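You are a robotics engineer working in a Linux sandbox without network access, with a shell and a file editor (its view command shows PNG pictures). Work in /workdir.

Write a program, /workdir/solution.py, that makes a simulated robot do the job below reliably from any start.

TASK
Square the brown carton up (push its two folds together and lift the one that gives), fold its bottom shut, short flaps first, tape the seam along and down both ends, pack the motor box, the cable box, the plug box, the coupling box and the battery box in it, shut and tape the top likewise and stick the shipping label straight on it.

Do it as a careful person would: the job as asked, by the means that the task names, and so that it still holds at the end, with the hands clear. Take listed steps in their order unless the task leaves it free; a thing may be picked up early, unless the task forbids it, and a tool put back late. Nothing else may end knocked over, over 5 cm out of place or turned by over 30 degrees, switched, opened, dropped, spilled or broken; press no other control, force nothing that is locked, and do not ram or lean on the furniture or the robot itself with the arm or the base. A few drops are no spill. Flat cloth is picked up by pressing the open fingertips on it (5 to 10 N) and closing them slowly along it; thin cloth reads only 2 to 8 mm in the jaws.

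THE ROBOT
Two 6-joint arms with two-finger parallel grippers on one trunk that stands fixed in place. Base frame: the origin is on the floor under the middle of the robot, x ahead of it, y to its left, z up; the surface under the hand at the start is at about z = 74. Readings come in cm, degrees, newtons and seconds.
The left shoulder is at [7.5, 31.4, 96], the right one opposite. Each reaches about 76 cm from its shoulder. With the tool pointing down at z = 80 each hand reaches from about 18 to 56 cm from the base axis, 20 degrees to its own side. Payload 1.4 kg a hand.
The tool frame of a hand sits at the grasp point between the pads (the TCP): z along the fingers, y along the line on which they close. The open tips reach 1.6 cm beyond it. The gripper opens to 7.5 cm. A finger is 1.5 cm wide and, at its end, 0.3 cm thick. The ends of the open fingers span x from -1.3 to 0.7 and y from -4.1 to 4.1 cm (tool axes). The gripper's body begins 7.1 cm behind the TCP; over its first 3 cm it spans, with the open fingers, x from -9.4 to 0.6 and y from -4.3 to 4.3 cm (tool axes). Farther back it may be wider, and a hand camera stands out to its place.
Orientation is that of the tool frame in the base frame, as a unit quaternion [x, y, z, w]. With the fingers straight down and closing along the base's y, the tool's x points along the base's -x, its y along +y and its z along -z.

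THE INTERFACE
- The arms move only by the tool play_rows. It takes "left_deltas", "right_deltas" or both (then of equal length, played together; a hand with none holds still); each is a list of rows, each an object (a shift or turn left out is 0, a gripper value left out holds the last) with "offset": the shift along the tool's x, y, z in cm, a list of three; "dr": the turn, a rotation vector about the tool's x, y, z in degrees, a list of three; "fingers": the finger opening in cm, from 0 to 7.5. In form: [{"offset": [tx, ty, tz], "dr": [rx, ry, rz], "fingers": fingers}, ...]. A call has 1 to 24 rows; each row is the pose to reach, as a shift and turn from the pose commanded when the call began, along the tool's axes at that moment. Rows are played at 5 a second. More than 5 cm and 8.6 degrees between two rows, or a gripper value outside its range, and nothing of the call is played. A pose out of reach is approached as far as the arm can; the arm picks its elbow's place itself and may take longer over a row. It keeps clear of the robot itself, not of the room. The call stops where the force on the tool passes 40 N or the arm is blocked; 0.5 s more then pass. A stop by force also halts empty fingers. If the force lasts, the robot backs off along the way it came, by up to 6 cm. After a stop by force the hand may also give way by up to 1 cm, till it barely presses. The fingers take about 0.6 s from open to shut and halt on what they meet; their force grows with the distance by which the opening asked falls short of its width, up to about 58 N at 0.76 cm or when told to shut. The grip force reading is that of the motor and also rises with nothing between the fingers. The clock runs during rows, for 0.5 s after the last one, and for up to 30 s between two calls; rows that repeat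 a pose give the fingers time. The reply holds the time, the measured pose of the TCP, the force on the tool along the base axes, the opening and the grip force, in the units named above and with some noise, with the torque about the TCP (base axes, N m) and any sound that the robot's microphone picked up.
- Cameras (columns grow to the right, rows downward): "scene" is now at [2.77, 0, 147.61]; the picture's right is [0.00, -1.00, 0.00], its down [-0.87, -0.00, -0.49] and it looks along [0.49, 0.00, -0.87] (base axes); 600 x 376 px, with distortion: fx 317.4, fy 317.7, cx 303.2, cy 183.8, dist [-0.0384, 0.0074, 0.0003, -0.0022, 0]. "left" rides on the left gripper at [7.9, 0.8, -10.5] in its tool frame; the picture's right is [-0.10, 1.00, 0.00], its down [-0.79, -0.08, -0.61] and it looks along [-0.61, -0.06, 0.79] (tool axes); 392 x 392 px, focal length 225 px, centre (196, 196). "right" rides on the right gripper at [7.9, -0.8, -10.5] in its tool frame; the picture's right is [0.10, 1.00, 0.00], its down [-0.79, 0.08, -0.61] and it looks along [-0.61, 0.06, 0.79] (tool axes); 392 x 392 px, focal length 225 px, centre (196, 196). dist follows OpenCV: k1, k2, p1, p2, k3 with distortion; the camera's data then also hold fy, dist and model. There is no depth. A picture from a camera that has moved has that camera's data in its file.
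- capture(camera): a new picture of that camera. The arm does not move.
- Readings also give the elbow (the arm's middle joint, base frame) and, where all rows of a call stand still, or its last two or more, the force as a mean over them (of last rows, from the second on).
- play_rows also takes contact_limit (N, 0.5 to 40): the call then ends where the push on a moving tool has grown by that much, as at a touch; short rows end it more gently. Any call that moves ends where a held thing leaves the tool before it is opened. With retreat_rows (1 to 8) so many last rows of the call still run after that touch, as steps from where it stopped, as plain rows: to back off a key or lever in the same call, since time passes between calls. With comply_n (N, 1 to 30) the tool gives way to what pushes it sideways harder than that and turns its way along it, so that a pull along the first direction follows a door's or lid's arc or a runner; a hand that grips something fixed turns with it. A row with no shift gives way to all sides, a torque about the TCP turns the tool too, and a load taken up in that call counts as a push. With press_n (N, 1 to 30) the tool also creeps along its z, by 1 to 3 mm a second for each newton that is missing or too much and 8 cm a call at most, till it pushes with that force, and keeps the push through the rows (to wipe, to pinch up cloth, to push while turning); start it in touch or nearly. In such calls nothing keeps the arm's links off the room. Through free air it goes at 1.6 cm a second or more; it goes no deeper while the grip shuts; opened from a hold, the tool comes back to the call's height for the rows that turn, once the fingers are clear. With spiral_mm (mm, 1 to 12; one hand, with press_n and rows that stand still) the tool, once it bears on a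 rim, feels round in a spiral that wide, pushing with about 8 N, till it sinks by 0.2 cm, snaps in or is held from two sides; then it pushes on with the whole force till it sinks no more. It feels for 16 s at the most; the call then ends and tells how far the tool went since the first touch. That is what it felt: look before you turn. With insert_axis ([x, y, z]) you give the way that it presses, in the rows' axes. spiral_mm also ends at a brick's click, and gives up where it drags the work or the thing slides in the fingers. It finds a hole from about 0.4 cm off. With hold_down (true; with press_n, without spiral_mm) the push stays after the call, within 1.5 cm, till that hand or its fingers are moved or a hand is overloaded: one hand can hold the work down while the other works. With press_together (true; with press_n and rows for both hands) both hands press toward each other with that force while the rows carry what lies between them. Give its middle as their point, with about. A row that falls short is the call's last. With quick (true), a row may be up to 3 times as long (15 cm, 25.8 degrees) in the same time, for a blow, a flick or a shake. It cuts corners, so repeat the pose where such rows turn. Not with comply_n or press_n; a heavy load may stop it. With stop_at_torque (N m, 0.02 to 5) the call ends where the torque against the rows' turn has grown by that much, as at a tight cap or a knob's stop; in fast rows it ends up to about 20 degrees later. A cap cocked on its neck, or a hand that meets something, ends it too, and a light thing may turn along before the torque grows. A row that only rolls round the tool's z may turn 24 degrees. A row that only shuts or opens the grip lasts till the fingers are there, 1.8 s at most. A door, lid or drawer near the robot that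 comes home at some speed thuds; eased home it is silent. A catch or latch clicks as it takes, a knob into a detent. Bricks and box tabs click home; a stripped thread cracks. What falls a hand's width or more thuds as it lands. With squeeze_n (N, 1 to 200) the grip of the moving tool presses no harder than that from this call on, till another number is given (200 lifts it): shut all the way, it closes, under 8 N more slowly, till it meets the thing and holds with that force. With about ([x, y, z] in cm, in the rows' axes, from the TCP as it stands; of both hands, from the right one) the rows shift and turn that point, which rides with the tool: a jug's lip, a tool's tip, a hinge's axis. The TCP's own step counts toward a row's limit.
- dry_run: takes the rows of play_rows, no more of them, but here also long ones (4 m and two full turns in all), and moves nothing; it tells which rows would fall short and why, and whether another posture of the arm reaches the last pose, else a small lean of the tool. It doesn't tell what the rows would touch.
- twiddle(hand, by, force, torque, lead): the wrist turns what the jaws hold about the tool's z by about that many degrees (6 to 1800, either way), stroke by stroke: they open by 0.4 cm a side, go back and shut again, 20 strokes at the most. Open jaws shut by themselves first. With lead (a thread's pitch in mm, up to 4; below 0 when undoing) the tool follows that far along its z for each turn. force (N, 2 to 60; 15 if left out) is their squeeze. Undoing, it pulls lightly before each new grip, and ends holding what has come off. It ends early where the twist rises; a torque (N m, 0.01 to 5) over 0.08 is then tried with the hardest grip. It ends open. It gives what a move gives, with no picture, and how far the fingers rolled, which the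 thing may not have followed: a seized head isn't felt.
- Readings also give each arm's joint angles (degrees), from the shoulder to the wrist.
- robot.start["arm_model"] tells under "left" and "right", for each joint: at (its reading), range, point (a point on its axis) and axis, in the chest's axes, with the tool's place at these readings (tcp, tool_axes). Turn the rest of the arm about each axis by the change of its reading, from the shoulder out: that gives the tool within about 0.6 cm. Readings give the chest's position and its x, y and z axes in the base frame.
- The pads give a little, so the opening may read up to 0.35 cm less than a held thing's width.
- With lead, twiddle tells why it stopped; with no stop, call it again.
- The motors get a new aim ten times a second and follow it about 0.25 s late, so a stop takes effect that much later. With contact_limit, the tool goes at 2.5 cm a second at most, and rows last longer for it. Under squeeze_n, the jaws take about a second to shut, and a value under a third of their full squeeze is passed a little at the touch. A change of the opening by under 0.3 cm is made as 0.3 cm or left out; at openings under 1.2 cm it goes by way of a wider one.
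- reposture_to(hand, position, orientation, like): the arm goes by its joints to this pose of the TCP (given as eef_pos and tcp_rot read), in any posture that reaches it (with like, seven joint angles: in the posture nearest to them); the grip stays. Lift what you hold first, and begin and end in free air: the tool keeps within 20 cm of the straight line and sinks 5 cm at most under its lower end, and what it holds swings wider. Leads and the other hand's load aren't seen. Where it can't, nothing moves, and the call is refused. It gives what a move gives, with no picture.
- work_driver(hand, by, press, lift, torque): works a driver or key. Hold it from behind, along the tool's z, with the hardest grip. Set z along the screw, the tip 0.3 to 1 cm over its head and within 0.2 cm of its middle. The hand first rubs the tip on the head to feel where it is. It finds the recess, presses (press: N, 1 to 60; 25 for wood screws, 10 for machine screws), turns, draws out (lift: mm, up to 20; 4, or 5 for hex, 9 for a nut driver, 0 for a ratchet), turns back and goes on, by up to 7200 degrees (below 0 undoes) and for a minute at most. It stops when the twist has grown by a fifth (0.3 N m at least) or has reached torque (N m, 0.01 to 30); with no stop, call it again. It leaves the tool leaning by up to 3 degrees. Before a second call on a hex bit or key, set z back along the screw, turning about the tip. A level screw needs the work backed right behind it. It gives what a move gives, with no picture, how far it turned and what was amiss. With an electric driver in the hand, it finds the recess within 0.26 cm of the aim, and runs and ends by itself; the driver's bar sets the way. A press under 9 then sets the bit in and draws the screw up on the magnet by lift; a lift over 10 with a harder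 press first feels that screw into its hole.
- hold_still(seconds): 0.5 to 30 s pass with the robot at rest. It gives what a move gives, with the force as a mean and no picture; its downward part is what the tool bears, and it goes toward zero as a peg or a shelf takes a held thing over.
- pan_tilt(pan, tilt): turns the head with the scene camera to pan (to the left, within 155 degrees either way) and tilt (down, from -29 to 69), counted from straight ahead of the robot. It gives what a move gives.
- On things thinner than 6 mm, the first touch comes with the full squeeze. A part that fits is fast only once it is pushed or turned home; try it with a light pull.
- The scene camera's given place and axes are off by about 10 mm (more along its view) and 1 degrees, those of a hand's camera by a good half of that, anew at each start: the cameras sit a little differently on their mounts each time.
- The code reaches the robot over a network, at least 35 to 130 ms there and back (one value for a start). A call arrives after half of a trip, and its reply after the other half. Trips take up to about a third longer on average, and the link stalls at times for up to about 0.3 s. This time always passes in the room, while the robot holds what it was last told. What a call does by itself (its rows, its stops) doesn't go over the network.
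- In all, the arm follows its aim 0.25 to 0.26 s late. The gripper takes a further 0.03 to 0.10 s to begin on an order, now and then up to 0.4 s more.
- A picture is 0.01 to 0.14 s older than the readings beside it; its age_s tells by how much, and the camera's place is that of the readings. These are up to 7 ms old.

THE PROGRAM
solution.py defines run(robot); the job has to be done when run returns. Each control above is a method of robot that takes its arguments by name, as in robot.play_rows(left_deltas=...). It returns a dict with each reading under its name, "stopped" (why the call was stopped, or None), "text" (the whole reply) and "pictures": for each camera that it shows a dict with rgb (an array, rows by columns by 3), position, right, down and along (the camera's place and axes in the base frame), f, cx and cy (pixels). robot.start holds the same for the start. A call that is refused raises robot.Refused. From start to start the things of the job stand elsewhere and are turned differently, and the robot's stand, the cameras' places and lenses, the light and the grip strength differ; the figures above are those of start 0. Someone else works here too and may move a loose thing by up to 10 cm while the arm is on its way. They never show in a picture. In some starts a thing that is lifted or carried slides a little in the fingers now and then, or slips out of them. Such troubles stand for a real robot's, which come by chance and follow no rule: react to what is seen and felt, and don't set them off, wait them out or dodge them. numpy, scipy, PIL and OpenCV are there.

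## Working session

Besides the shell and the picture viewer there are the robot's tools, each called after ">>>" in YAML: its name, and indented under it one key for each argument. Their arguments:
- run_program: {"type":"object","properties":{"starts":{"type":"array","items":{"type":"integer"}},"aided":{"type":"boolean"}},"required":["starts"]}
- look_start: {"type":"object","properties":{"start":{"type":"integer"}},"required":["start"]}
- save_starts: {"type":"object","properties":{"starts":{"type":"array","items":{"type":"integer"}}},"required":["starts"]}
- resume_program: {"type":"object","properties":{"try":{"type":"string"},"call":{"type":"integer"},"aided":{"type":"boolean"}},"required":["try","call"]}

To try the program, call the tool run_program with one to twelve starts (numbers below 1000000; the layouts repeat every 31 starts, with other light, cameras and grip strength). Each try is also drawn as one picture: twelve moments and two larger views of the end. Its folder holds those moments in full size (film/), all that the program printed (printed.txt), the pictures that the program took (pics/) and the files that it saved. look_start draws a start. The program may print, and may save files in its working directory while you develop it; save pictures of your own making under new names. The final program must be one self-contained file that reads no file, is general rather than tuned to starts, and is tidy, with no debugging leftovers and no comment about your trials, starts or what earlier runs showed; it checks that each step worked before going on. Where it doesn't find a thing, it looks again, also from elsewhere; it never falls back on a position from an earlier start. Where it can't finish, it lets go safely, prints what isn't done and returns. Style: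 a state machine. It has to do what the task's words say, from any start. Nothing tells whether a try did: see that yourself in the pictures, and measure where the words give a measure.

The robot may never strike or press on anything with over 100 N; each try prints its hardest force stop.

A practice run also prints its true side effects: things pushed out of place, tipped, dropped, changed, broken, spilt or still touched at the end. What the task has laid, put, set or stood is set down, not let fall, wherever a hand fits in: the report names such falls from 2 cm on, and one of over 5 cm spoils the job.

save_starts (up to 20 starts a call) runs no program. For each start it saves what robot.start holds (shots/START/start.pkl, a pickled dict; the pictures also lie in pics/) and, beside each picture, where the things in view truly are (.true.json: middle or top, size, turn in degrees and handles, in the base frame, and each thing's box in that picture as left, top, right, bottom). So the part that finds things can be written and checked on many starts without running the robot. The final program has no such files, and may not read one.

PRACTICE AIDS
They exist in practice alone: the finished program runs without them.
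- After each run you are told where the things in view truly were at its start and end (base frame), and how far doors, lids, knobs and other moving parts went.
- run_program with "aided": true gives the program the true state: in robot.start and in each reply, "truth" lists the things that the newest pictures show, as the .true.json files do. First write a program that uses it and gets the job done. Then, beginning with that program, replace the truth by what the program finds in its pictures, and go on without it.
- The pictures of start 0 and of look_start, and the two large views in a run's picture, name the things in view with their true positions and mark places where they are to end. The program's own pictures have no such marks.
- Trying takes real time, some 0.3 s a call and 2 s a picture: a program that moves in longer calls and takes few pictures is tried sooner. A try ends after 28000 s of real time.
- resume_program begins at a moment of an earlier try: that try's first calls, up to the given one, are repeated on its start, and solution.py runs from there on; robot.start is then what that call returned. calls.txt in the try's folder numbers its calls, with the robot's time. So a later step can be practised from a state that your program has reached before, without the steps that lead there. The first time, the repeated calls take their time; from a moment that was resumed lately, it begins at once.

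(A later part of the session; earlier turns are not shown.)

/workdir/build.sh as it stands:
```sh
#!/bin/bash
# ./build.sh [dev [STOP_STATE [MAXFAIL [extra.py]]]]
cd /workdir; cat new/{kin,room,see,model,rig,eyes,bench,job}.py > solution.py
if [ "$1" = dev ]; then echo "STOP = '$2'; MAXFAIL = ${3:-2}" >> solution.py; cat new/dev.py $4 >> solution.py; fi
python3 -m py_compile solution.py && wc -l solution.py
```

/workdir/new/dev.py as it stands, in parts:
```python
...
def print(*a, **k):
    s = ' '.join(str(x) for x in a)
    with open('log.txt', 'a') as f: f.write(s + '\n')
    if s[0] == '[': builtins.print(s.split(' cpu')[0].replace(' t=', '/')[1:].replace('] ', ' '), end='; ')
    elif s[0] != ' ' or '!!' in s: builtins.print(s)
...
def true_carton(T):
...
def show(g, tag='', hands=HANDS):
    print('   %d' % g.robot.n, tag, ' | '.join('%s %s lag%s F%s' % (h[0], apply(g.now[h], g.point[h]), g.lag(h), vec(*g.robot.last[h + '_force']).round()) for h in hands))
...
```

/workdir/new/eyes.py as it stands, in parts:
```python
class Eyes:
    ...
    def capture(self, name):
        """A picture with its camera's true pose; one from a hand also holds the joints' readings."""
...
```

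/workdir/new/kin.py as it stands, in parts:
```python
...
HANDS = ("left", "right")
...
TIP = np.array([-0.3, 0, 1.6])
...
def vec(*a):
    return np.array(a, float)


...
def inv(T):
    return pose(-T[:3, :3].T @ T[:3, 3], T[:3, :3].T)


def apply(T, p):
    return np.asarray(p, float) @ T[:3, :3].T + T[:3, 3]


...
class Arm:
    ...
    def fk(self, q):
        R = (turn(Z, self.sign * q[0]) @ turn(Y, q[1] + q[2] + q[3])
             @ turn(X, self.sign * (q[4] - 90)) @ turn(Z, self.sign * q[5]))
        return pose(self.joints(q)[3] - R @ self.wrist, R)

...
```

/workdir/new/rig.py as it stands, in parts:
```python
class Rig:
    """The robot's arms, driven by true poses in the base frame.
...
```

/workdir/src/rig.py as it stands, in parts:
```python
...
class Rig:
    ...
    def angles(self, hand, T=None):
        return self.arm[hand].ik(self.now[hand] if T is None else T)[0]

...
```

```bash
cd /workdir; cat runs/071_start48/log.txt; echo ------; cat runs/066_start48/log.txt | head -70
```

```text
[1 t=1] survey cpu1
   59s carton [39  9  1  2]  q0.99
   59s gun(41 -35 12)e(0.4 0.2 0.0 2) q0.95
   59s labe(64 -32 1)e(-0.2 0.9 0.0 1) q0.87
   59s moto(26 36 3)e(-0.2 -0.1 0.1 -0) q0.80
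   59s cabl(61 13 146)e(-0.4 0.3 -0.0 0) q0.81
   59s plug(38 34 98)e(-0.4 0.0 -0.0 3) q0.77
   59s coup(60 40 -0)e(-0.8 -0.0 -0.0 5) q0.88
   59s batt(65 29 68)e(-0.6 0.3 -0.0 5) q0.71
[60 t=104] stage_gun cpu5
   61s carton [39  9  1  2]  q0.99
   64H gun(41 -36 11)e(0.1 -0.1 0.0 1) q0.84
   81s carton [39  9  1  2]  q0.99
   81s gun(32 -40 36)e(0.7 0.1 0.0 1) q0.87
[82 t=133] clear cpu7
   83s carton [39  9  1  2]  q0.99
   88H cabl(62 12 146)e(0.3 0.0 -0.3 -0) q0.96
   94 held cable [-0.1  0.2 -0.3] [ 0.1 -1.  -0.4] q0.77
[102 t=162] clear cpu8
   104s carton [39  9  1  2]  q0.99
   104s cabl(40 48 -151)e(-0.5 0.0 -0.0 1) q0.92
   108H batt(66 28 63)e(0.2 0.1 -0.3 -0) q0.85
   113 held battery [-0.   0.1 -0.1] [ 0.2  2.5 -0.6] q0.68
[124 t=192] clear cpu9
   126s carton [39  9  1  2]  q0.99
   126s batt(51 33 5)e(-0.5 0.0 -0.0 1) q0.73
[127 t=199] square cpu9
   128s carton [39  9  1  2]  q0.99
   !! call 133 stopped: stopped in row 5 (left hand): the force on the tool passed its limit at 40 N (the readings are from after the stop); the commanded pose is now the measured one
Could not square the carton up: a move was cut short (stopped in row 5 (left hand): the force on the tool passed its limit at 40 N (the readings are from after the stop); the commanded pose is now the measured one).
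[141 t=219] square cpu10
   142s carton [39 10  1  2]  q0.99
   158s carton [39  3  1 85]  q0.76
[159 t=255] turn_over cpu11
   160s carton [39  2  1 85]  q0.78
   175s carton [ 44   4 -64  92   2   2  19   3] e[-0.3  4.6 -0.1] 2 tilt0 th57  q0.47
[176 t=282] bottom_short cpu13
   177s carton [ 45   3 -64  96   2   2  18   3] e[-0.   4.1 -0.1] 2 tilt0 th57  q0.47
   191s carton [ 49   1 -38 112   2   3   3   3]  q0.84
   206s carton [ 61   5 -45 118   1  17   1   0]  q0.47
Could not fold the bottom's short flaps: the left hand cannot reach [70. 15. 92.].
[211 t=338] bottom_short cpu16
   212s carton [ 53   3 -12 121   2   3   2   4]  q0.78
   224s carton [ 48   3 -43 122   1   2   5   4] e[ 0.2  0.4 -0.1] 1 tilt0 th58  q0.84
   239s carton [ 52   5 -17 119   1   3   1   4]  q0.77
   251s carton [ 48   1 -47 119   1   2   4   3] e[ 0.3  0.3 -0.1] 1 tilt0 th60  q0.84
   265s carton [ 52   3 -23 118   1   3   2   4]  q0.77
Could not fold the bottom's short flaps: the left hand cannot reach [55. 10. 91.].
   !! call 275 short {'left': (array([  6.,  52.,   0.,  56.,  50.,  44., -18.]), array([55.9, 13.3, 90.7]))}
[282 t=460] bottom_short cpu21
------
```

View /workdir/runs/071_start48/film.png

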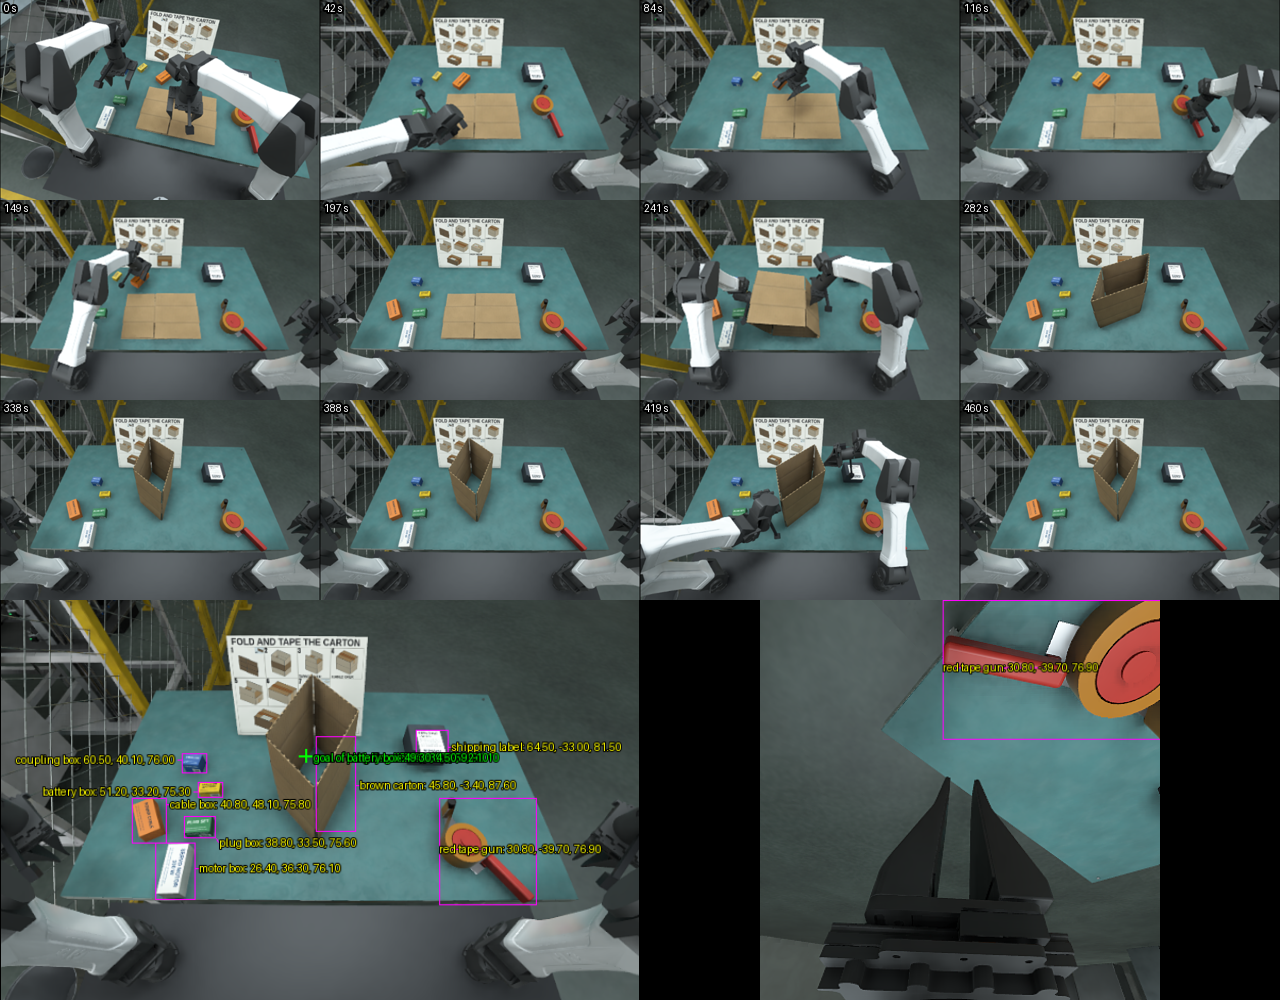

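```bash
cd /workdir; cat exp/t1.py; cat > exp/t2.py <<'EOF'

def patch(job):
    _follow = Rig.follow
    def follow(g, paths, **k):
        n = len(next(iter(paths.values())))
        if len(paths) == 2 and n > 2:
            for i in range(n):
                kk = dict(k)
                if 'push' in kk: kk['push'] = {h: p[i:i+1] for h, p in kk['push'].items()}
                _follow(g, {h: p[i:i+1] for h, p in paths.items()}, **kk); trace(g)
        else:
            _follow(g, paths, **k); trace(g)
    def trace(g):
        job.eyes.capture('scene')
        F, th = true_carton(g.robot.truth)
        s = 'th%.0f ' % th
        if F is not None:
            s += ' '.join('%s' % apply(inv(F), apply(g.now[h], TIP)) for h in HANDS) + ' C%s z%s' % (F[:3, 3], F[:3, 2])
        show(g, s)
    Rig.follow = follow
EOF
./build.sh dev bottom_short 1 exp/t2.py; for s in 32 33 35; do echo == $s; grep -v "^   [0-9]*[sH] \(moto\|cabl\|plug\|coup\|batt\|labe\|gun\)" runs/071_start$s/log.txt | sed -n '/square cpu/,$p' | cut -c1-200 | head -14; done; cat runs/066_start48/printed.txt | head -80 | cut -c1-170 | sed -n '/square/,$p' | head -30
```

```text
def patch(job):
    e=job.eyes
    if not hasattr(e,'teal'): e.teal={n:Picture(job.rig.robot.capture(camera=n)['pictures'][n]).teal for n in ('scene','left','right')}
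    globals()['JOB']=job
_follow=Rig.follow
def follow(g,paths,**k):
    b=JOB.bench
    if k.get('deg')!=3: return _follow(g,paths,**k)
    for T,F in zip(paths['right'],k['push']['right']) if SPLIT else [(None,None)]:
        n=len(g.heard)
        _follow(g,{'right':[T]},step=1,deg=3,push={'right':[F]}) if SPLIT else _follow(g,paths,**k)
        JOB.eyes.capture('scene'); t=g.robot.truth.get('red tape gun'); S=inv(up(b.frame(),LID)); G=g.now['right']@inv(b.hold[2]); s=''
        if t:
            c=vec(*t['centre']); d=unit(t['handles'][0]-c); d0=G[:3,:3]@unit(vec(-9.3,-1.7,0)); w=np.cross(d0,d)
            P=S@pose(c,turn(w,math.degrees(math.asin(np.linalg.norm(w))))@G[:3,:3]); s='true %s %.0f'%(apply(P,(14.1,-5,0)),math.degrees(math.atan2(-P[2,0],-P[0,0])))
        t=g.robot.truth.get('brown carton inside')
        print('  ',g.robot.n,'aim',apply(S,apply(g.aimed('right'),g.point['right'])),S[:3,:3]@g.push['right'],'read',apply(S@G,ROLLER),s,'F',(S[:3,:3]@g.robot.last['right_force']).round(),g.heard[n:],t and (t['top'],t['yaw']))
Rig.follow=follow
SPLIT=False
1875 solution.py
== 32
[133 t=196] square cpu9
   134s carton [31  8 26  2] e[-0.9  0.4 -0. ] 1 tilt0 th2  q0.99
   150s carton [35  1 23 88] e[-0.8  0.5  0. ] 1 tilt0 th87  q0.81
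[151 t=232] turn_over cpu10
   152s carton [35  1 23 88] e[-0.8  0.5  0. ] 1 tilt0 th87  q0.80
   167s carton UNSEEN q0.28
   170H carton UNSEEN q0.23
   174H carton UNSEEN q0.37
   177H carton UNSEEN q0.05
   181H carton UNSEEN q0.00
   185H carton UNSEEN q0.00
   188H carton UNSEEN q0.00
   191H carton UNSEEN q0.03
   194H carton UNSEEN q0.12
== 33
[190 t=300] square cpu13
   191s carton [40 -1 -4  2] e[ 0.7 -0.3 -0. ] -0 tilt0 th2  q0.99
   !! call 201 stopped: stopped in row 4 (left hand): the force on the tool passed its limit at 40 N (the readings are from after the stop); the commanded pose is now the measured one
Could not square the carton up: a move was cut short (stopped in row 4 (left hand): the force on the tool passed its limit at 40 N (the readings are from after the stop); the commanded pose is now the
[209 t=326] square cpu14
   210s carton [40  0 -4  2] e[ 0.7 -0.3 -0. ] -0 tilt0 th2  q0.99
   225s carton [40  3 -3 87] e[ 0.8 -0.4  0. ] -0 tilt0 th87  q0.80
[226 t=361] turn_over cpu15
   227s carton [40  3 -4 87] e[ 0.8 -0.4  0. ] -0 tilt0 th87  q0.81
   242s carton UNSEEN q0.35
   245H carton UNSEEN q0.38
   248H carton UNSEEN q0.23
   251H carton [  43    1 -170   90    0    0    0    0] e[-1.8  1.8 -0.1] 63 tilt0 th64  q0.50
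[252 t=408] bottom_short cpu18
== 35
[226 t=332] square cpu14
   227s carton [ 49  -4 -11   2] e[ 1.2  0.7 -0.3] 0 tilt1 th2  q0.99
   242s carton [ 49  -7 -11  85] e[1.2 0.9 0. ] 1 tilt0 th87  q0.73
[243 t=368] turn_over cpu15
   244s carton [ 49  -7 -11  85] e[1.2 1.  0. ] 1 tilt0 th87  q0.73
   259s carton [ 49  -4 -38 106   1   2   1   1]  q0.80
[260 t=396] bottom_short cpu16
   261s carton [ 49  -4 -38 106   1   1   0   1]  q0.79
Could not fold the bottom's short flaps: the left hand cannot reach [54.  4. 91.].
[276 t=420] bottom_short cpu17
   277s carton [ 49  -4 -38 106   1   1   0   1]  q0.79
Could not fold the bottom's short flaps: the left hand cannot reach [54.  4. 91.].
[292 t=444] bottom_short cpu18
[141 t=217] square cpu16
   142s carton [39  9  1  2]  q0.99
   155s carton [39  2  1 86] e[0.1 0.3 0. ] 1 tilt0 th87  q0.78
[156 t=250] turn_over cpu17
   157s carton [39  2  1 85] e[0.1 0.4 0. ] 1 tilt0 th87  q0.79
   172s carton [ 42   0 -93  87   0   0   3   1] e[ 0.5  0.3 -0. ] 1 tilt0 th93  q0.59
[173 t=277] bottom_short cpu19
   174s carton [ 42   0 -93  87   0   0   3   1] e[ 0.5  0.3 -0. ] 1 tilt0 th93  q0.60
[186 t=303] bottom_long cpu20
   189s carton [ 42   0 -93  88   2  92   2  92]  q0.88
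   200s carton [ 43   0 -49  93   1  98   2  83]  q0.81
   214s carton [ 43   0 -32  93   0  98   1  83]  q0.82
[224 t=373] tape_bottom cpu22
   226s carton [ 43   0 -32  93  52  99  52  83]  q0.83
   228H gun(28 -46 35)e(0.4 -0.4 1) q0.80
   242 held gun - q0.05
   272s carton [ 43   0 -32  93  90  90  91  90]  q0.80
   272s gun(29 -45 36)e(1.1 0.1 2) q0.98
[273 t=479] turn_upright cpu24
```

>>> resume_program:
  try: "071_start48"
  call: 159
  aided: true

```text
start 48: the program ran to its end; ended at 317 s after 45 calls; force stops 1, the hardest at 40 N; side effects: none; picture: runs/072_start48/film.png
truly, at the start (base frame, cm): brown carton middle [39.0, 8.5, 74.2], turned -90.0 degrees; motor box middle [26.4, 36.3, 76.1], turned -177.0 degrees; brown carton inside top [34.5, 8.5, 82.8], turned -90.0 degrees; cable box middle [61.4, 12.4, 75.8], turned 146.0 degrees; plug box middle [38.8, 33.5, 75.6], turned -85.0 degrees; coupling box middle [60.5, 40.1, 76.0], turned -95.0 degrees; battery box middle [65.4, 28.4, 75.3], turned -27.0 degrees; shipping label middle [64.5, -33.0, 81.5], turned -90.0 degrees; brown carton back bottom flap middle [29.6, -8.5, 75.2], turned to 0.0 degrees (shut 90.0, open 0.0); brown carton front bottom flap middle [29.6, 8.5, 74.2], turned to 0.0 degrees (shut 90.0, open 0.0); brown carton left bottom flap middle [30.0, 12.0, 74.9], turned to 0.0 degrees (shut 90.0, open 0.0); brown carton back wall middle [39.0, -8.5, 75.2], turned to 178.0 degrees (shut 90.0, open 0.0); brown carton left wall middle [39.0, 12.0, 74.9], turned to 2.0 degrees (shut 90.0, open 0.0); brown carton left top flap middle [48.0, 12.0, 74.9], turned to 0.0 degrees (shut 90.0, open 0.0); brown carton back top flap middle [48.4, -8.5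, 75.2], turned to 0.0 degrees (shut 90.0, open 0.0); brown carton front top flap middle [48.4, 8.5, 74.2], turned to 0.0 degrees (shut 90.0, open 0.0)
truly, at the end (base frame, cm): brown carton middle [33.1, 0.3, 87.6], turned -64.0 degrees; motor box middle [26.4, 36.3, 76.1], turned -177.0 degrees; brown carton inside top [40.9, 4.2, 92.1], turned -64.0 degrees; cable box middle [40.8, 48.1, 75.8], turned -152.0 degrees; plug box middle [38.8, 33.5, 75.6], turned -85.0 degrees; coupling box middle [60.5, 40.1, 76.0], turned -95.0 degrees; battery box middle [51.2, 33.2, 75.3], turned -86.0 degrees; shipping label middle [64.5, -33.0, 81.5], turned -90.0 degrees; brown carton left bottom flap middle [36.4, 10.3, 96.6], turned to 1.4 degrees (shut 90.0, open 0.0); brown carton front bottom flap middle [33.1, 0.3, 97.0], turned to 0.1 degrees (shut 90.0, open 0.0); brown carton left wall middle [36.4, 10.4, 87.6], turned to 57.4 degrees (shut 90.0, open 0.0); red tape gun middle [30.8, -39.7, 76.9], turned 35.0 degrees; brown carton left top flap middle [36.4, 10.4, 78.7], turned to 0.0 degrees (shut 90.0, open 0.0); brown carton front top flap middle [33.1, 0.3, 78.3], turned to 0.5 degrees (shut 90.0, open 0.0); brown carton back bottom flap middle [50.3, -1.3, 97.0], turned to 0.1 degrees (shut 90.0, open 0.0); brown carton back wall middle [50.3, -1.3, 87.6], turned to 122.6 degrees (shut 90.0, open 0.0)
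truly, parts that move: brown carton back bottom flap turns from 90 (shut) to 0 (open) degrees: 0 at the start, 0 to 0.1 on the way, 0.1 at the end; brown carton front bottom flap turns from 90 (shut) to 0 (open) degrees: 0 at the start, 0 to 0.1 on the way, 0.1 at the end; brown carton left bottom flap turns from 90 (shut) to 0 (open) degrees: 0 at the start, 0 to 1.6 on the way, 1.4 at the end; brown carton back wall turns from 90 (shut) to 0 (open) degrees: 178 at the start, 45 to 178 on the way, 122.6 at the end; brown carton left wall turns from 90 (shut) to 0 (open) degrees: 2 at the start, 2 to 135 on the way, 57.4 at the end; brown carton left top flap turns from 90 (shut) to 0 (open) degrees: 0 at the start, 0 to 0 on the way, 0 at the end; brown carton back top flap turns from 90 (shut) to 0 (open) degrees: 0 at the start, 0 to 0.1 on the way, 0.1 at the end; brown carton front top flap turns from 90 (shut) to 0 (open) degrees: 0 at the start, 0 to 0.5 on the way, 0.5 at the end
160/256 turn_over; 204/317 bottom_short;
```

```bash
cd /workdir; cat runs/072_start48/log.txt | cut -c1-260; ls runs/072_start48/pics | head -30; cat lastpics.py
```

```text
[160 t=256] turn_over cpu1
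   161s carton [39  2  1 85] e[0.  0.3 0. ] 1 tilt0 th87  q0.78
   161s labe(64 -32 1)e(-0.2 0.9 0.0 1) q0.86
   161s moto(26 36 3)e(-0.2 -0.1 0.1 0) q0.80
   161s plug(38 34 97)e(-0.4 0.1 -0.0 2) q0.75
   161s coup(60 40 -5)e(-0.8 -0.0 -0.0 0) q0.74
   161s gun(32 -40 36)e(0.8 0.1 0.0 1) q0.91
   161s cabl(40 48 -151)e(-0.6 -0.0 -0.0 1) q0.90
   161s batt(51 33 5)e(-0.5 0.0 -0.0 1) q0.73
   168 th87 [14.3 -0.7 -4. ] [-13.6  -0.7  -3.7] C[39.5  1.5 82.9] z[1. 0. 0.] l [35.3 15.7 82.2] lag[-0.6  0.2 -0.7] F[1. 2. 4.] | r [ 35.9 -12.2  82.1] lag[-0.7 -0.1 -0.8] F[ 1. -2.  3.]
   173 th88 [12.6 -0.4 -3.8] [-12.3   0.1  -3.1] C[39.5  1.7 82.9] z[1. 0. 0.] l [35.5 14.2 82.5] lag[-0.5  0.2 -0.3] F[-3.  4.  2.] | r [ 36.6 -10.6  82.9] lag[-0.  -0.   0.1] F[-4. -4.  3.]
   175 th88 [12.4 -0.3 -3.7] [-12.1   0.1  -3.1] C[39.6  1.7 82.9] z[ 1.  0. -0.] l [35.6 14.1 82.6] lag[-0.4  0.1 -0.3] F[-5.  9.  2.] | r [ 36.8 -10.4  83.1] lag[0.2 0.2 0.2] F[-4. -8.  2.]
   177 th90 [12.4 -0.1 -4.3] [-12.    0.7  -3.9] C[38.   1.1 91.7] z[ 0.1 -0.  -1. ] l [37.7 13.7 95.6] lag[-0.1  0.2  0.1] F[ 1.  5. -6.] | r [ 38.  -10.7  96. ] lag[-0.2  0.4  0.5] F[-1. -4. -4.]
   179 th90 [12.4  0.3 -4.4] [-11.9   0.7  -3.9] C[39.5  0.5 91.1] z[ 0.1 -0.  -1. ] l [39.6 13.1 95.2] lag[-0.4  0.2 -0.3] F[-5.  6. -3.] | r [ 39.7 -11.3  95.2] lag[-0.4  0.4 -0.3] F[-5. -4. -3.]
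   181 th56 [10.   4.1 -8.7] [-8.8 -4.9 -8.5] C[41.3 -0.1 87.6] z[ 0.  0. -1.] l [40.9 10.6 96.3] lag[-1.1 -1.7  0.8] F[-6.  4. -2.] | r [ 40.5 -10.2  96.1] lag[-1.5  2.1  0.6] F[-6.  0. -2.]
   183 th53 [ 9.3  4.5 -9.2] [-8.5 -4.7 -9.3] C[41.7 -0.2 87.6] z[ 0.  0. -1.] l [41.5 10.1 96.8] lag[-0.5 -2.2  1.3] F[-7.  0. -3.] | r [ 41.4 -10.   96.9] lag[-0.6  2.3  1.4] F[-6.  0. -3.]
   185 th57 [11.2  5.5 -3.9] [-9.9 -5.1 -4. ] C[41.7 -0.5 87.6] z[ 0.  0. -1.] l [41.7 11.9 91.5] lag[-0.3 -0.7  0.7] F[ 1. -1.  2.] | r [ 41.6 -11.7  91.6] lag[-0.4  0.9  0.7] F[2. 1. 3.]
   187 th57 [15.   7.4 -3.1] [-14.   -6.7  -3.4] C[41.7 -0.5 87.6] z[ 0.  0. -1.] l [41.6 16.2 90.7] lag[-0.4 -0.1 -0.1] F[-2. -1. -3.] | r [ 41.9 -16.   91. ] lag[-0.1  0.3  0.1] F[ 2.  1. -2.]
   189s carton UNSEEN q0.39
   192H carton UNSEEN q0.41
   196H carton UNSEEN q0.39
   200H carton UNSEEN q0.36
   203H carton [ 42  -1 -93  90   5   0   0   0] e[ 0.2 -0.7 -0.1] -30 tilt0 th57  q0.50
[204 t=317] bottom_short cpu8
192_scene.json
192_scene.png
197_scene.json
197_scene.png
199_scene.json
199_scene.png
204_scene.json
204_scene.png
206_scene.json
206_scene.png
208_scene.json
208_scene.png
210_scene.json
210_scene.png
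212_scene.json
212_scene.png
214_scene.json
214_scene.png
216_scene.json
216_scene.png
218_scene.json
218_scene.png
220_scene.json
220_scene.png
223_left.json
223_left.png
228_left.json
228_left.png
232_left.json
232_left.png
import cv2,glob,numpy as np,sys
d=sys.argv[1]; items=[]
for a in sys.argv[2:]:
    cam,i=a.split(':'); f=sorted(glob.glob(f'runs/{d}*/pics/*_{cam}.png'))[int(i)]; im=cv2.imread(f)
    im=cv2.resize(im[50:290,190:430],(480,480),interpolation=cv2.INTER_CUBIC) if cam=='scene' else cv2.resize(im,(480,480))
    cv2.putText(im,f.split('/')[-1],(4,16),0,0.5,(0,255,255),1); items.append(im)
while len(items)>3 and len(items)%3: items.append(items[0]*0)
cv2.imwrite('view/a.png',np.vstack([np.hstack(items[k:k+3]) for k in range(0,len(items),3)]))
```

```bash
cd /workdir; python3 lastpics.py 072 scene:2 scene:4 scene:5 scene:6 scene:7 scene:8; grep -n "hang" -A32 exp/sq.py | head -120
```

```text
40:def hang(g, p0, half, top, p1, squeeze=6, a=38, spin=(60,100), show=True):
41-    side={'left':1,'right':-1}
42-    def P(h,p,ang,gap=0):
43-        s=side[h]; return tip(p+Y*s*(half+gap),turn(Y,ang)@tool(vec(cos(a),-s*sin(a),0), -Z))
44-    def tilt(tag):
45-        if show: F=tframe(g,False); print(tag,'up',F[:3,2],'x',F[:3,0],'c',F[:3,3],'grip',apply(inv(F),g.tip('left')),apply(inv(F),g.tip('right')),g.tth)
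46-    s0,s1=spin
47-    goto(g,{h:0 for h in HANDS},**{h:P(h,p0+3*Z,s0,3) for h in HANDS})
48-    g.follow({h:[P(h,p0,s0,1.5),P(h,p0,s0,0),P(h,p0,s0,0)] for h in HANDS},step=1,push={h:[NONE,NONE,-side[h]*squeeze*Y] for h in HANDS}); tilt('hold')
49-    for t in (0.33,0.66,1):
50-        p=p0+(p1-p0)*t; p[2]=p0[2]+(top-p0[2])*t
51-        g.follow({h:[P(h,p,s0+(s1-s0)*t)] for h in HANDS},step=1,deg=5); tilt(t)
52-    g.follow({h:[P(h,p1+0.3*Z,s1)] for h in HANDS},step=0.7); tilt('down')
53-    g.follow({h:[P(h,p1,s1,0.3),P(h,p1,s1,4)] for h in HANDS},step=1,push={h:NONE for h in HANDS}); tilt('free')
54-def fold2(g, c, half, zh, angles, r=6.0, tag=''):
55-    side={'left':1,'right':-1}
56-    def P(h,phi):
57-        s=side[h]; a=np.interp(phi,(0,90,140),(58,35,22))
58-        p=vec(c[0],c[1]+s*half,zh)+r*vec(0,-s*sin(phi),cos(phi))+0.3*vec(0,s*cos(phi),sin(phi))
59-        return tip(p,tool(vec(0,-s*sin(a),-cos(a)),s*Y))
60-    print(tag,[round(g.arm[h].ik(P(h,a))[1]) for h in HANDS for a in angles])
61-    return P
62-def crease(g, c, out, half, zh, top, leans, r=6.0, f=3.0, hold=5, extra=0, psi={'left':0,'right':0}):
63-    """both hands fold two opposite flaps; out: direction to the left hand's flap"""
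64-    def P(h,phi):
65-        o=SIDE[h]*out; a=np.interp(phi,*leans)
66-        p=vec(c[0],c[1],zh)+o*half+r*(Z*cos(phi)-o*sin(phi))+0.25*(o*cos(phi)+Z*sin(phi))
67-        o=turn(Z,psi[h])@o
68-        return tip(p,tool(-o*sin(a)-Z*cos(a),o))
69-    N=lambda h,phi: -(SIDE[h]*out*cos(phi)+Z*sin(phi))*f*min(1,phi/40+0.2)
70-    goto(g,{h:0 for h in HANDS},**{h:pose(SIDE[h]*4*out)@P(h,0) for h in HANDS})
71-    g.follow({h:[P(h,-3)] for h in HANDS},step=1.5)
72-    for lo,hi in ((0,top/2),(top/2,top)):
--
119:def hang2(g,a,half,p0,p1,top,spin=40,squeeze=6,lean=38):
120-    f=np.cross(a,Z)
121-    def P(h,p,ang,gap=0):
122-        s=SIDE[h]; return tip(p+a*s*(half+gap),turn(a,ang)@tool(f*cos(lean)-s*a*sin(lean),-Z))
123-    hi=vec(*p1[:2],top); s0={}
124-    for h in HANDS:
125-        sc,s0[h]=max((score(g,h,[P(h,p0+3*Z,k,3),P(h,p0,k),P(h,hi,k),P(h,hi,k+spin),P(h,p1,k+spin),P(h,p1,k+spin,4)],skip=('carton','table','trunk')),k) for k in range(0,120,5)); print(h,sc,s0[h])
126-    def tilt(tag):
127-        F=tframe(g,False); print(tag,'up',F[:3,2],'x',F[:3,0],'c',F[:3,3],'grip',apply(inv(F),g.tip('left')),apply(inv(F),g.tip('right')))
128-    g.travel({h:P(h,p0+3*Z,s0[h],3) for h in HANDS},{h:0 for h in HANDS})
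129-    g.follow({h:[P(h,p0,s0[h],1.5),P(h,p0,s0[h]),P(h,p0,s0[h])] for h in HANDS},step=1,push={h:[NONE,NONE,-SIDE[h]*squeeze*a] for h in HANDS}); tilt('hold')
130-    for t in (0.33,0.66,1):
131-        g.follow({h:[P(h,p0+(hi-p0)*t,s0[h])] for h in HANDS},step=1,deg=5); tilt(t)
132-    g.follow({h:[P(h,hi,s0[h]+spin)] for h in HANDS},step=1,deg=5); tilt('spun')
133-    g.follow({h:[P(h,p1+0.3*Z,s0[h]+spin)] for h in HANDS},step=0.7); tilt('down')
134-    g.follow({h:[P(h,p1,s0[h]+spin,0.3),P(h,p1,s0[h]+spin,4)] for h in HANDS},step=1,push={h:NONE for h in HANDS}); tilt('free')
```

View /workdir/view/a.png

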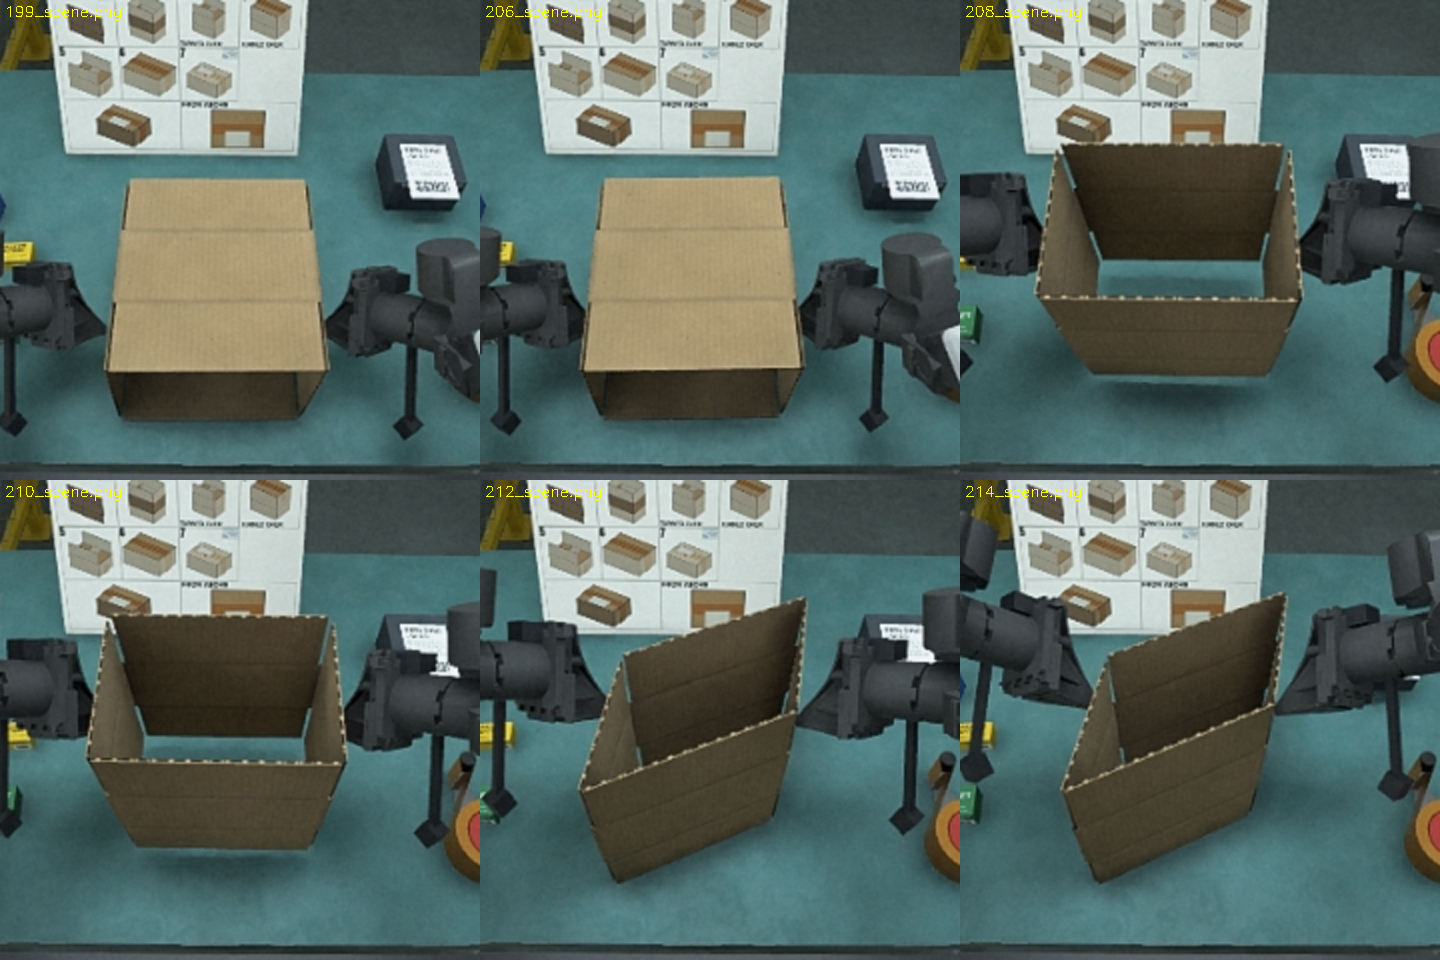

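```bash
cd /workdir; sed -n 125,136p runs/071_start48/calls.txt | cut -c1-200; cat > exp/t3.py <<'EOF'

def patch(job):
    _play = Rig.play
    def play(g, commands, fingers=None, **o):
        n = len(next(iter(commands.values())))
        if n > 20 and len(commands) == 2 and g.now['left'][2, 3] < 80:
            print('   q', g.goal['left'], 'rows', n)
            for i in range(10):
                _play(g, {h: c[i:i+1] for h, c in commands.items()}, fingers, **o)
                print('   ', i, ' | '.join('%s cmd %s F%s q%s' % (apply(g.now[h], TIP), apply(g.arm[h].fk(g.sent[h]), TIP), vec(*g.robot.last[h + '_force']).round(), g.angles[h].round()) for h in HANDS[:1]))
            raise SystemExit
        else: _play(g, commands, fingers, **o)
    Rig.play = play
EOF
./build.sh dev turn_over 1 exp/t3.py
```

```text
125 197.4 s play_rows
126 197.5 s capture
127 198.9 s hold_still
128 198.9 s capture
129 203.6 s play_rows
130 204.5 s play_rows
131 204.6 s capture
132 206.1 s play_rows
133 207.7 s play_rows
134 208.8 s play_rows
135 210.4 s play_rows
136 211.6 s play_rows
1868 solution.py
```

>>> resume_program:
  try: "071_start48"
  call: 127
  aided: true

```text
start 48: the program ran to its end; ended at 220 s after 20 calls; force stops 0; side effects: pk carton is still touched; pk carton back is still touched; picture: runs/073_start48/film.png
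truly, at the start (base frame, cm): brown carton middle [39.0, 8.5, 74.2], turned -90.0 degrees; motor box middle [26.4, 36.3, 76.1], turned -177.0 degrees; brown carton inside top [34.5, 8.5, 82.8], turned -90.0 degrees; cable box middle [61.4, 12.4, 75.8], turned 146.0 degrees; plug box middle [38.8, 33.5, 75.6], turned -85.0 degrees; coupling box middle [60.5, 40.1, 76.0], turned -95.0 degrees; battery box middle [65.4, 28.4, 75.3], turned -27.0 degrees; shipping label middle [64.5, -33.0, 81.5], turned -90.0 degrees; brown carton back bottom flap middle [29.6, -8.5, 75.2], turned to 0.0 degrees (shut 90.0, open 0.0); brown carton front bottom flap middle [29.6, 8.5, 74.2], turned to 0.0 degrees (shut 90.0, open 0.0); brown carton left bottom flap middle [30.0, 12.0, 74.9], turned to 0.0 degrees (shut 90.0, open 0.0); brown carton back wall middle [39.0, -8.5, 75.2], turned to 178.0 degrees (shut 90.0, open 0.0); brown carton left wall middle [39.0, 12.0, 74.9], turned to 2.0 degrees (shut 90.0, open 0.0); brown carton left top flap middle [48.0, 12.0, 74.9], turned to 0.0 degrees (shut 90.0, open 0.0); brown carton back top flap middle [48.4, -8.5, 75.2], turned to 0.0 degrees (shut 90.0, open 0.0); brown carton front top flap middle [48.4, 8.5, 74.2], turned to 0.0 degrees (shut 90.0, open 0.0)
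truly, at the end (base frame, cm): brown carton middle [38.9, 9.6, 74.2], turned -90.0 degrees; motor box middle [26.4, 36.3, 76.1], turned -177.0 degrees; brown carton inside top [34.4, 9.6, 82.8], turned -90.0 degrees; cable box middle [40.8, 48.1, 75.8], turned -152.0 degrees; plug box middle [38.8, 33.5, 75.6], turned -85.0 degrees; coupling box middle [60.5, 40.1, 76.0], turned -95.0 degrees; battery box middle [51.2, 33.2, 75.3], turned -86.0 degrees; shipping label middle [64.5, -33.0, 81.5], turned -90.0 degrees; brown carton right wall middle [38.9, -10.8, 75.9], turned to 11.8 degrees (shut 90.0, open 0.0); brown carton left wall middle [38.8, 13.3, 76.3], turned to 11.7 degrees (shut 90.0, open 0.0); brown carton back wall middle [38.9, -7.0, 78.0], turned to 168.3 degrees (shut 90.0, open 0.0); brown carton right bottom flap middle [29.9, -10.8, 75.9], turned to -0.0 degrees (shut 90.0, open 0.0); brown carton left bottom flap middle [29.8, 13.3, 76.3], turned to 0.0 degrees (shut 90.0, open 0.0); brown carton left top flap middle [47.8, 13.4, 76.3], turned to 0.0 degrees (shut 90.0, open 0.0); brown carton back bottom flap middle [29.5, -7.1, 78.0], turned to 0.0 degrees (shut 90.0, open 0.0); brown carton back top flap middle [48.3, -7.0, 78.0], turned to 0.0 degrees (shut 90.0, open 0.0)
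truly, parts that move: brown carton back bottom flap turns from 90 (shut) to 0 (open) degrees: 0 at the start, 0 to 0 on the way, 0 at the end; brown carton front bottom flap turns from 90 (shut) to 0 (open) degrees: 0 at the start, 0 to 0 on the way, 0 at the end; brown carton left bottom flap turns from 90 (shut) to 0 (open) degrees: 0 at the start, 0 to 0 on the way, 0 at the end; brown carton back wall turns from 90 (shut) to 0 (open) degrees: 178 at the start, 168.3 to 178 on the way, 168.3 at the end; brown carton left wall turns from 90 (shut) to 0 (open) degrees: 2 at the start, 2 to 11.7 on the way, 11.7 at the end; brown carton left top flap turns from 90 (shut) to 0 (open) degrees: 0 at the start, 0 to 0 on the way, 0 at the end; brown carton back top flap turns from 90 (shut) to 0 (open) degrees: 0 at the start, 0 to 0 on the way, 0 at the end; brown carton front top flap turns from 90 (shut) to 0 (open) degrees: 0 at the start, 0 to 0 on the way, 0 at the end
128/200 square;
```

```bash
cd /workdir; cat runs/073_start48/log.txt | tail -14 | cut -c1-260
```

```text
   129s gun(32 -40 36)e(0.8 0.1 0.0 1) q0.85
   129s cabl(40 48 -151)e(-0.6 -0.0 -0.0 1) q0.91
   129s batt(51 33 5)e(-0.5 0.0 -0.0 1) q0.73
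   q [ -3.5  51.3 105.5  30.5  22.2  -7.8] rows 51
    0 [39.  22.9 74.1] cmd [38.6 23.4 73.3] F[0. 0. 2.] q[ -2.  41. 109.  30.  63.  -1.]
    1 [38.8 21.9 74. ] cmd [38.8 21.3 73.9] F[1. 0. 2.] q[ -0.  41. 109.  29.  63.   1.]
    2 [38.9 21.5 74. ] cmd [39.  19.8 74.5] F[ 5. 10.  3.] q[  0.  41. 109.  29.  63.   2.]
    3 [38.9 21.5 74. ] cmd [38.9 19.  74.9] F[3. 9. 2.] q[  0.  41. 109.  29.  63.   2.]
    4 [38.9 21.4 74.1] cmd [38.8 18.1 75.3] F[ 3. 11.  2.] q[  0.  41. 109.  29.  63.   2.]
    5 [38.9 21.4 74.1] cmd [38.7 17.4 75.7] F[ 5. 13.  2.] q[  0.  41. 109.  29.  63.   2.]
    6 [38.8 21.3 74.1] cmd [38.5 16.2 76.3] F[ 4. 16.  2.] q[  0.  41. 109.  29.  63.   2.]
    7 [38.8 21.2 74.1] cmd [38.3 15.1 76.9] F[ 4. 18.  1.] q[  1.  41. 109.  29.  63.   2.]
    8 [38.7 21.2 74.1] cmd [38.1 14.  77.6] F[ 5. 21.  0.] q[  1.  41. 109.  29.  63.   2.]
    9 [38.7 21.1 74.1] cmd [37.9 13.  78.3] F[ 4. 22.  2.] q[  1.  41. 109.  29.  62.   2.]
```

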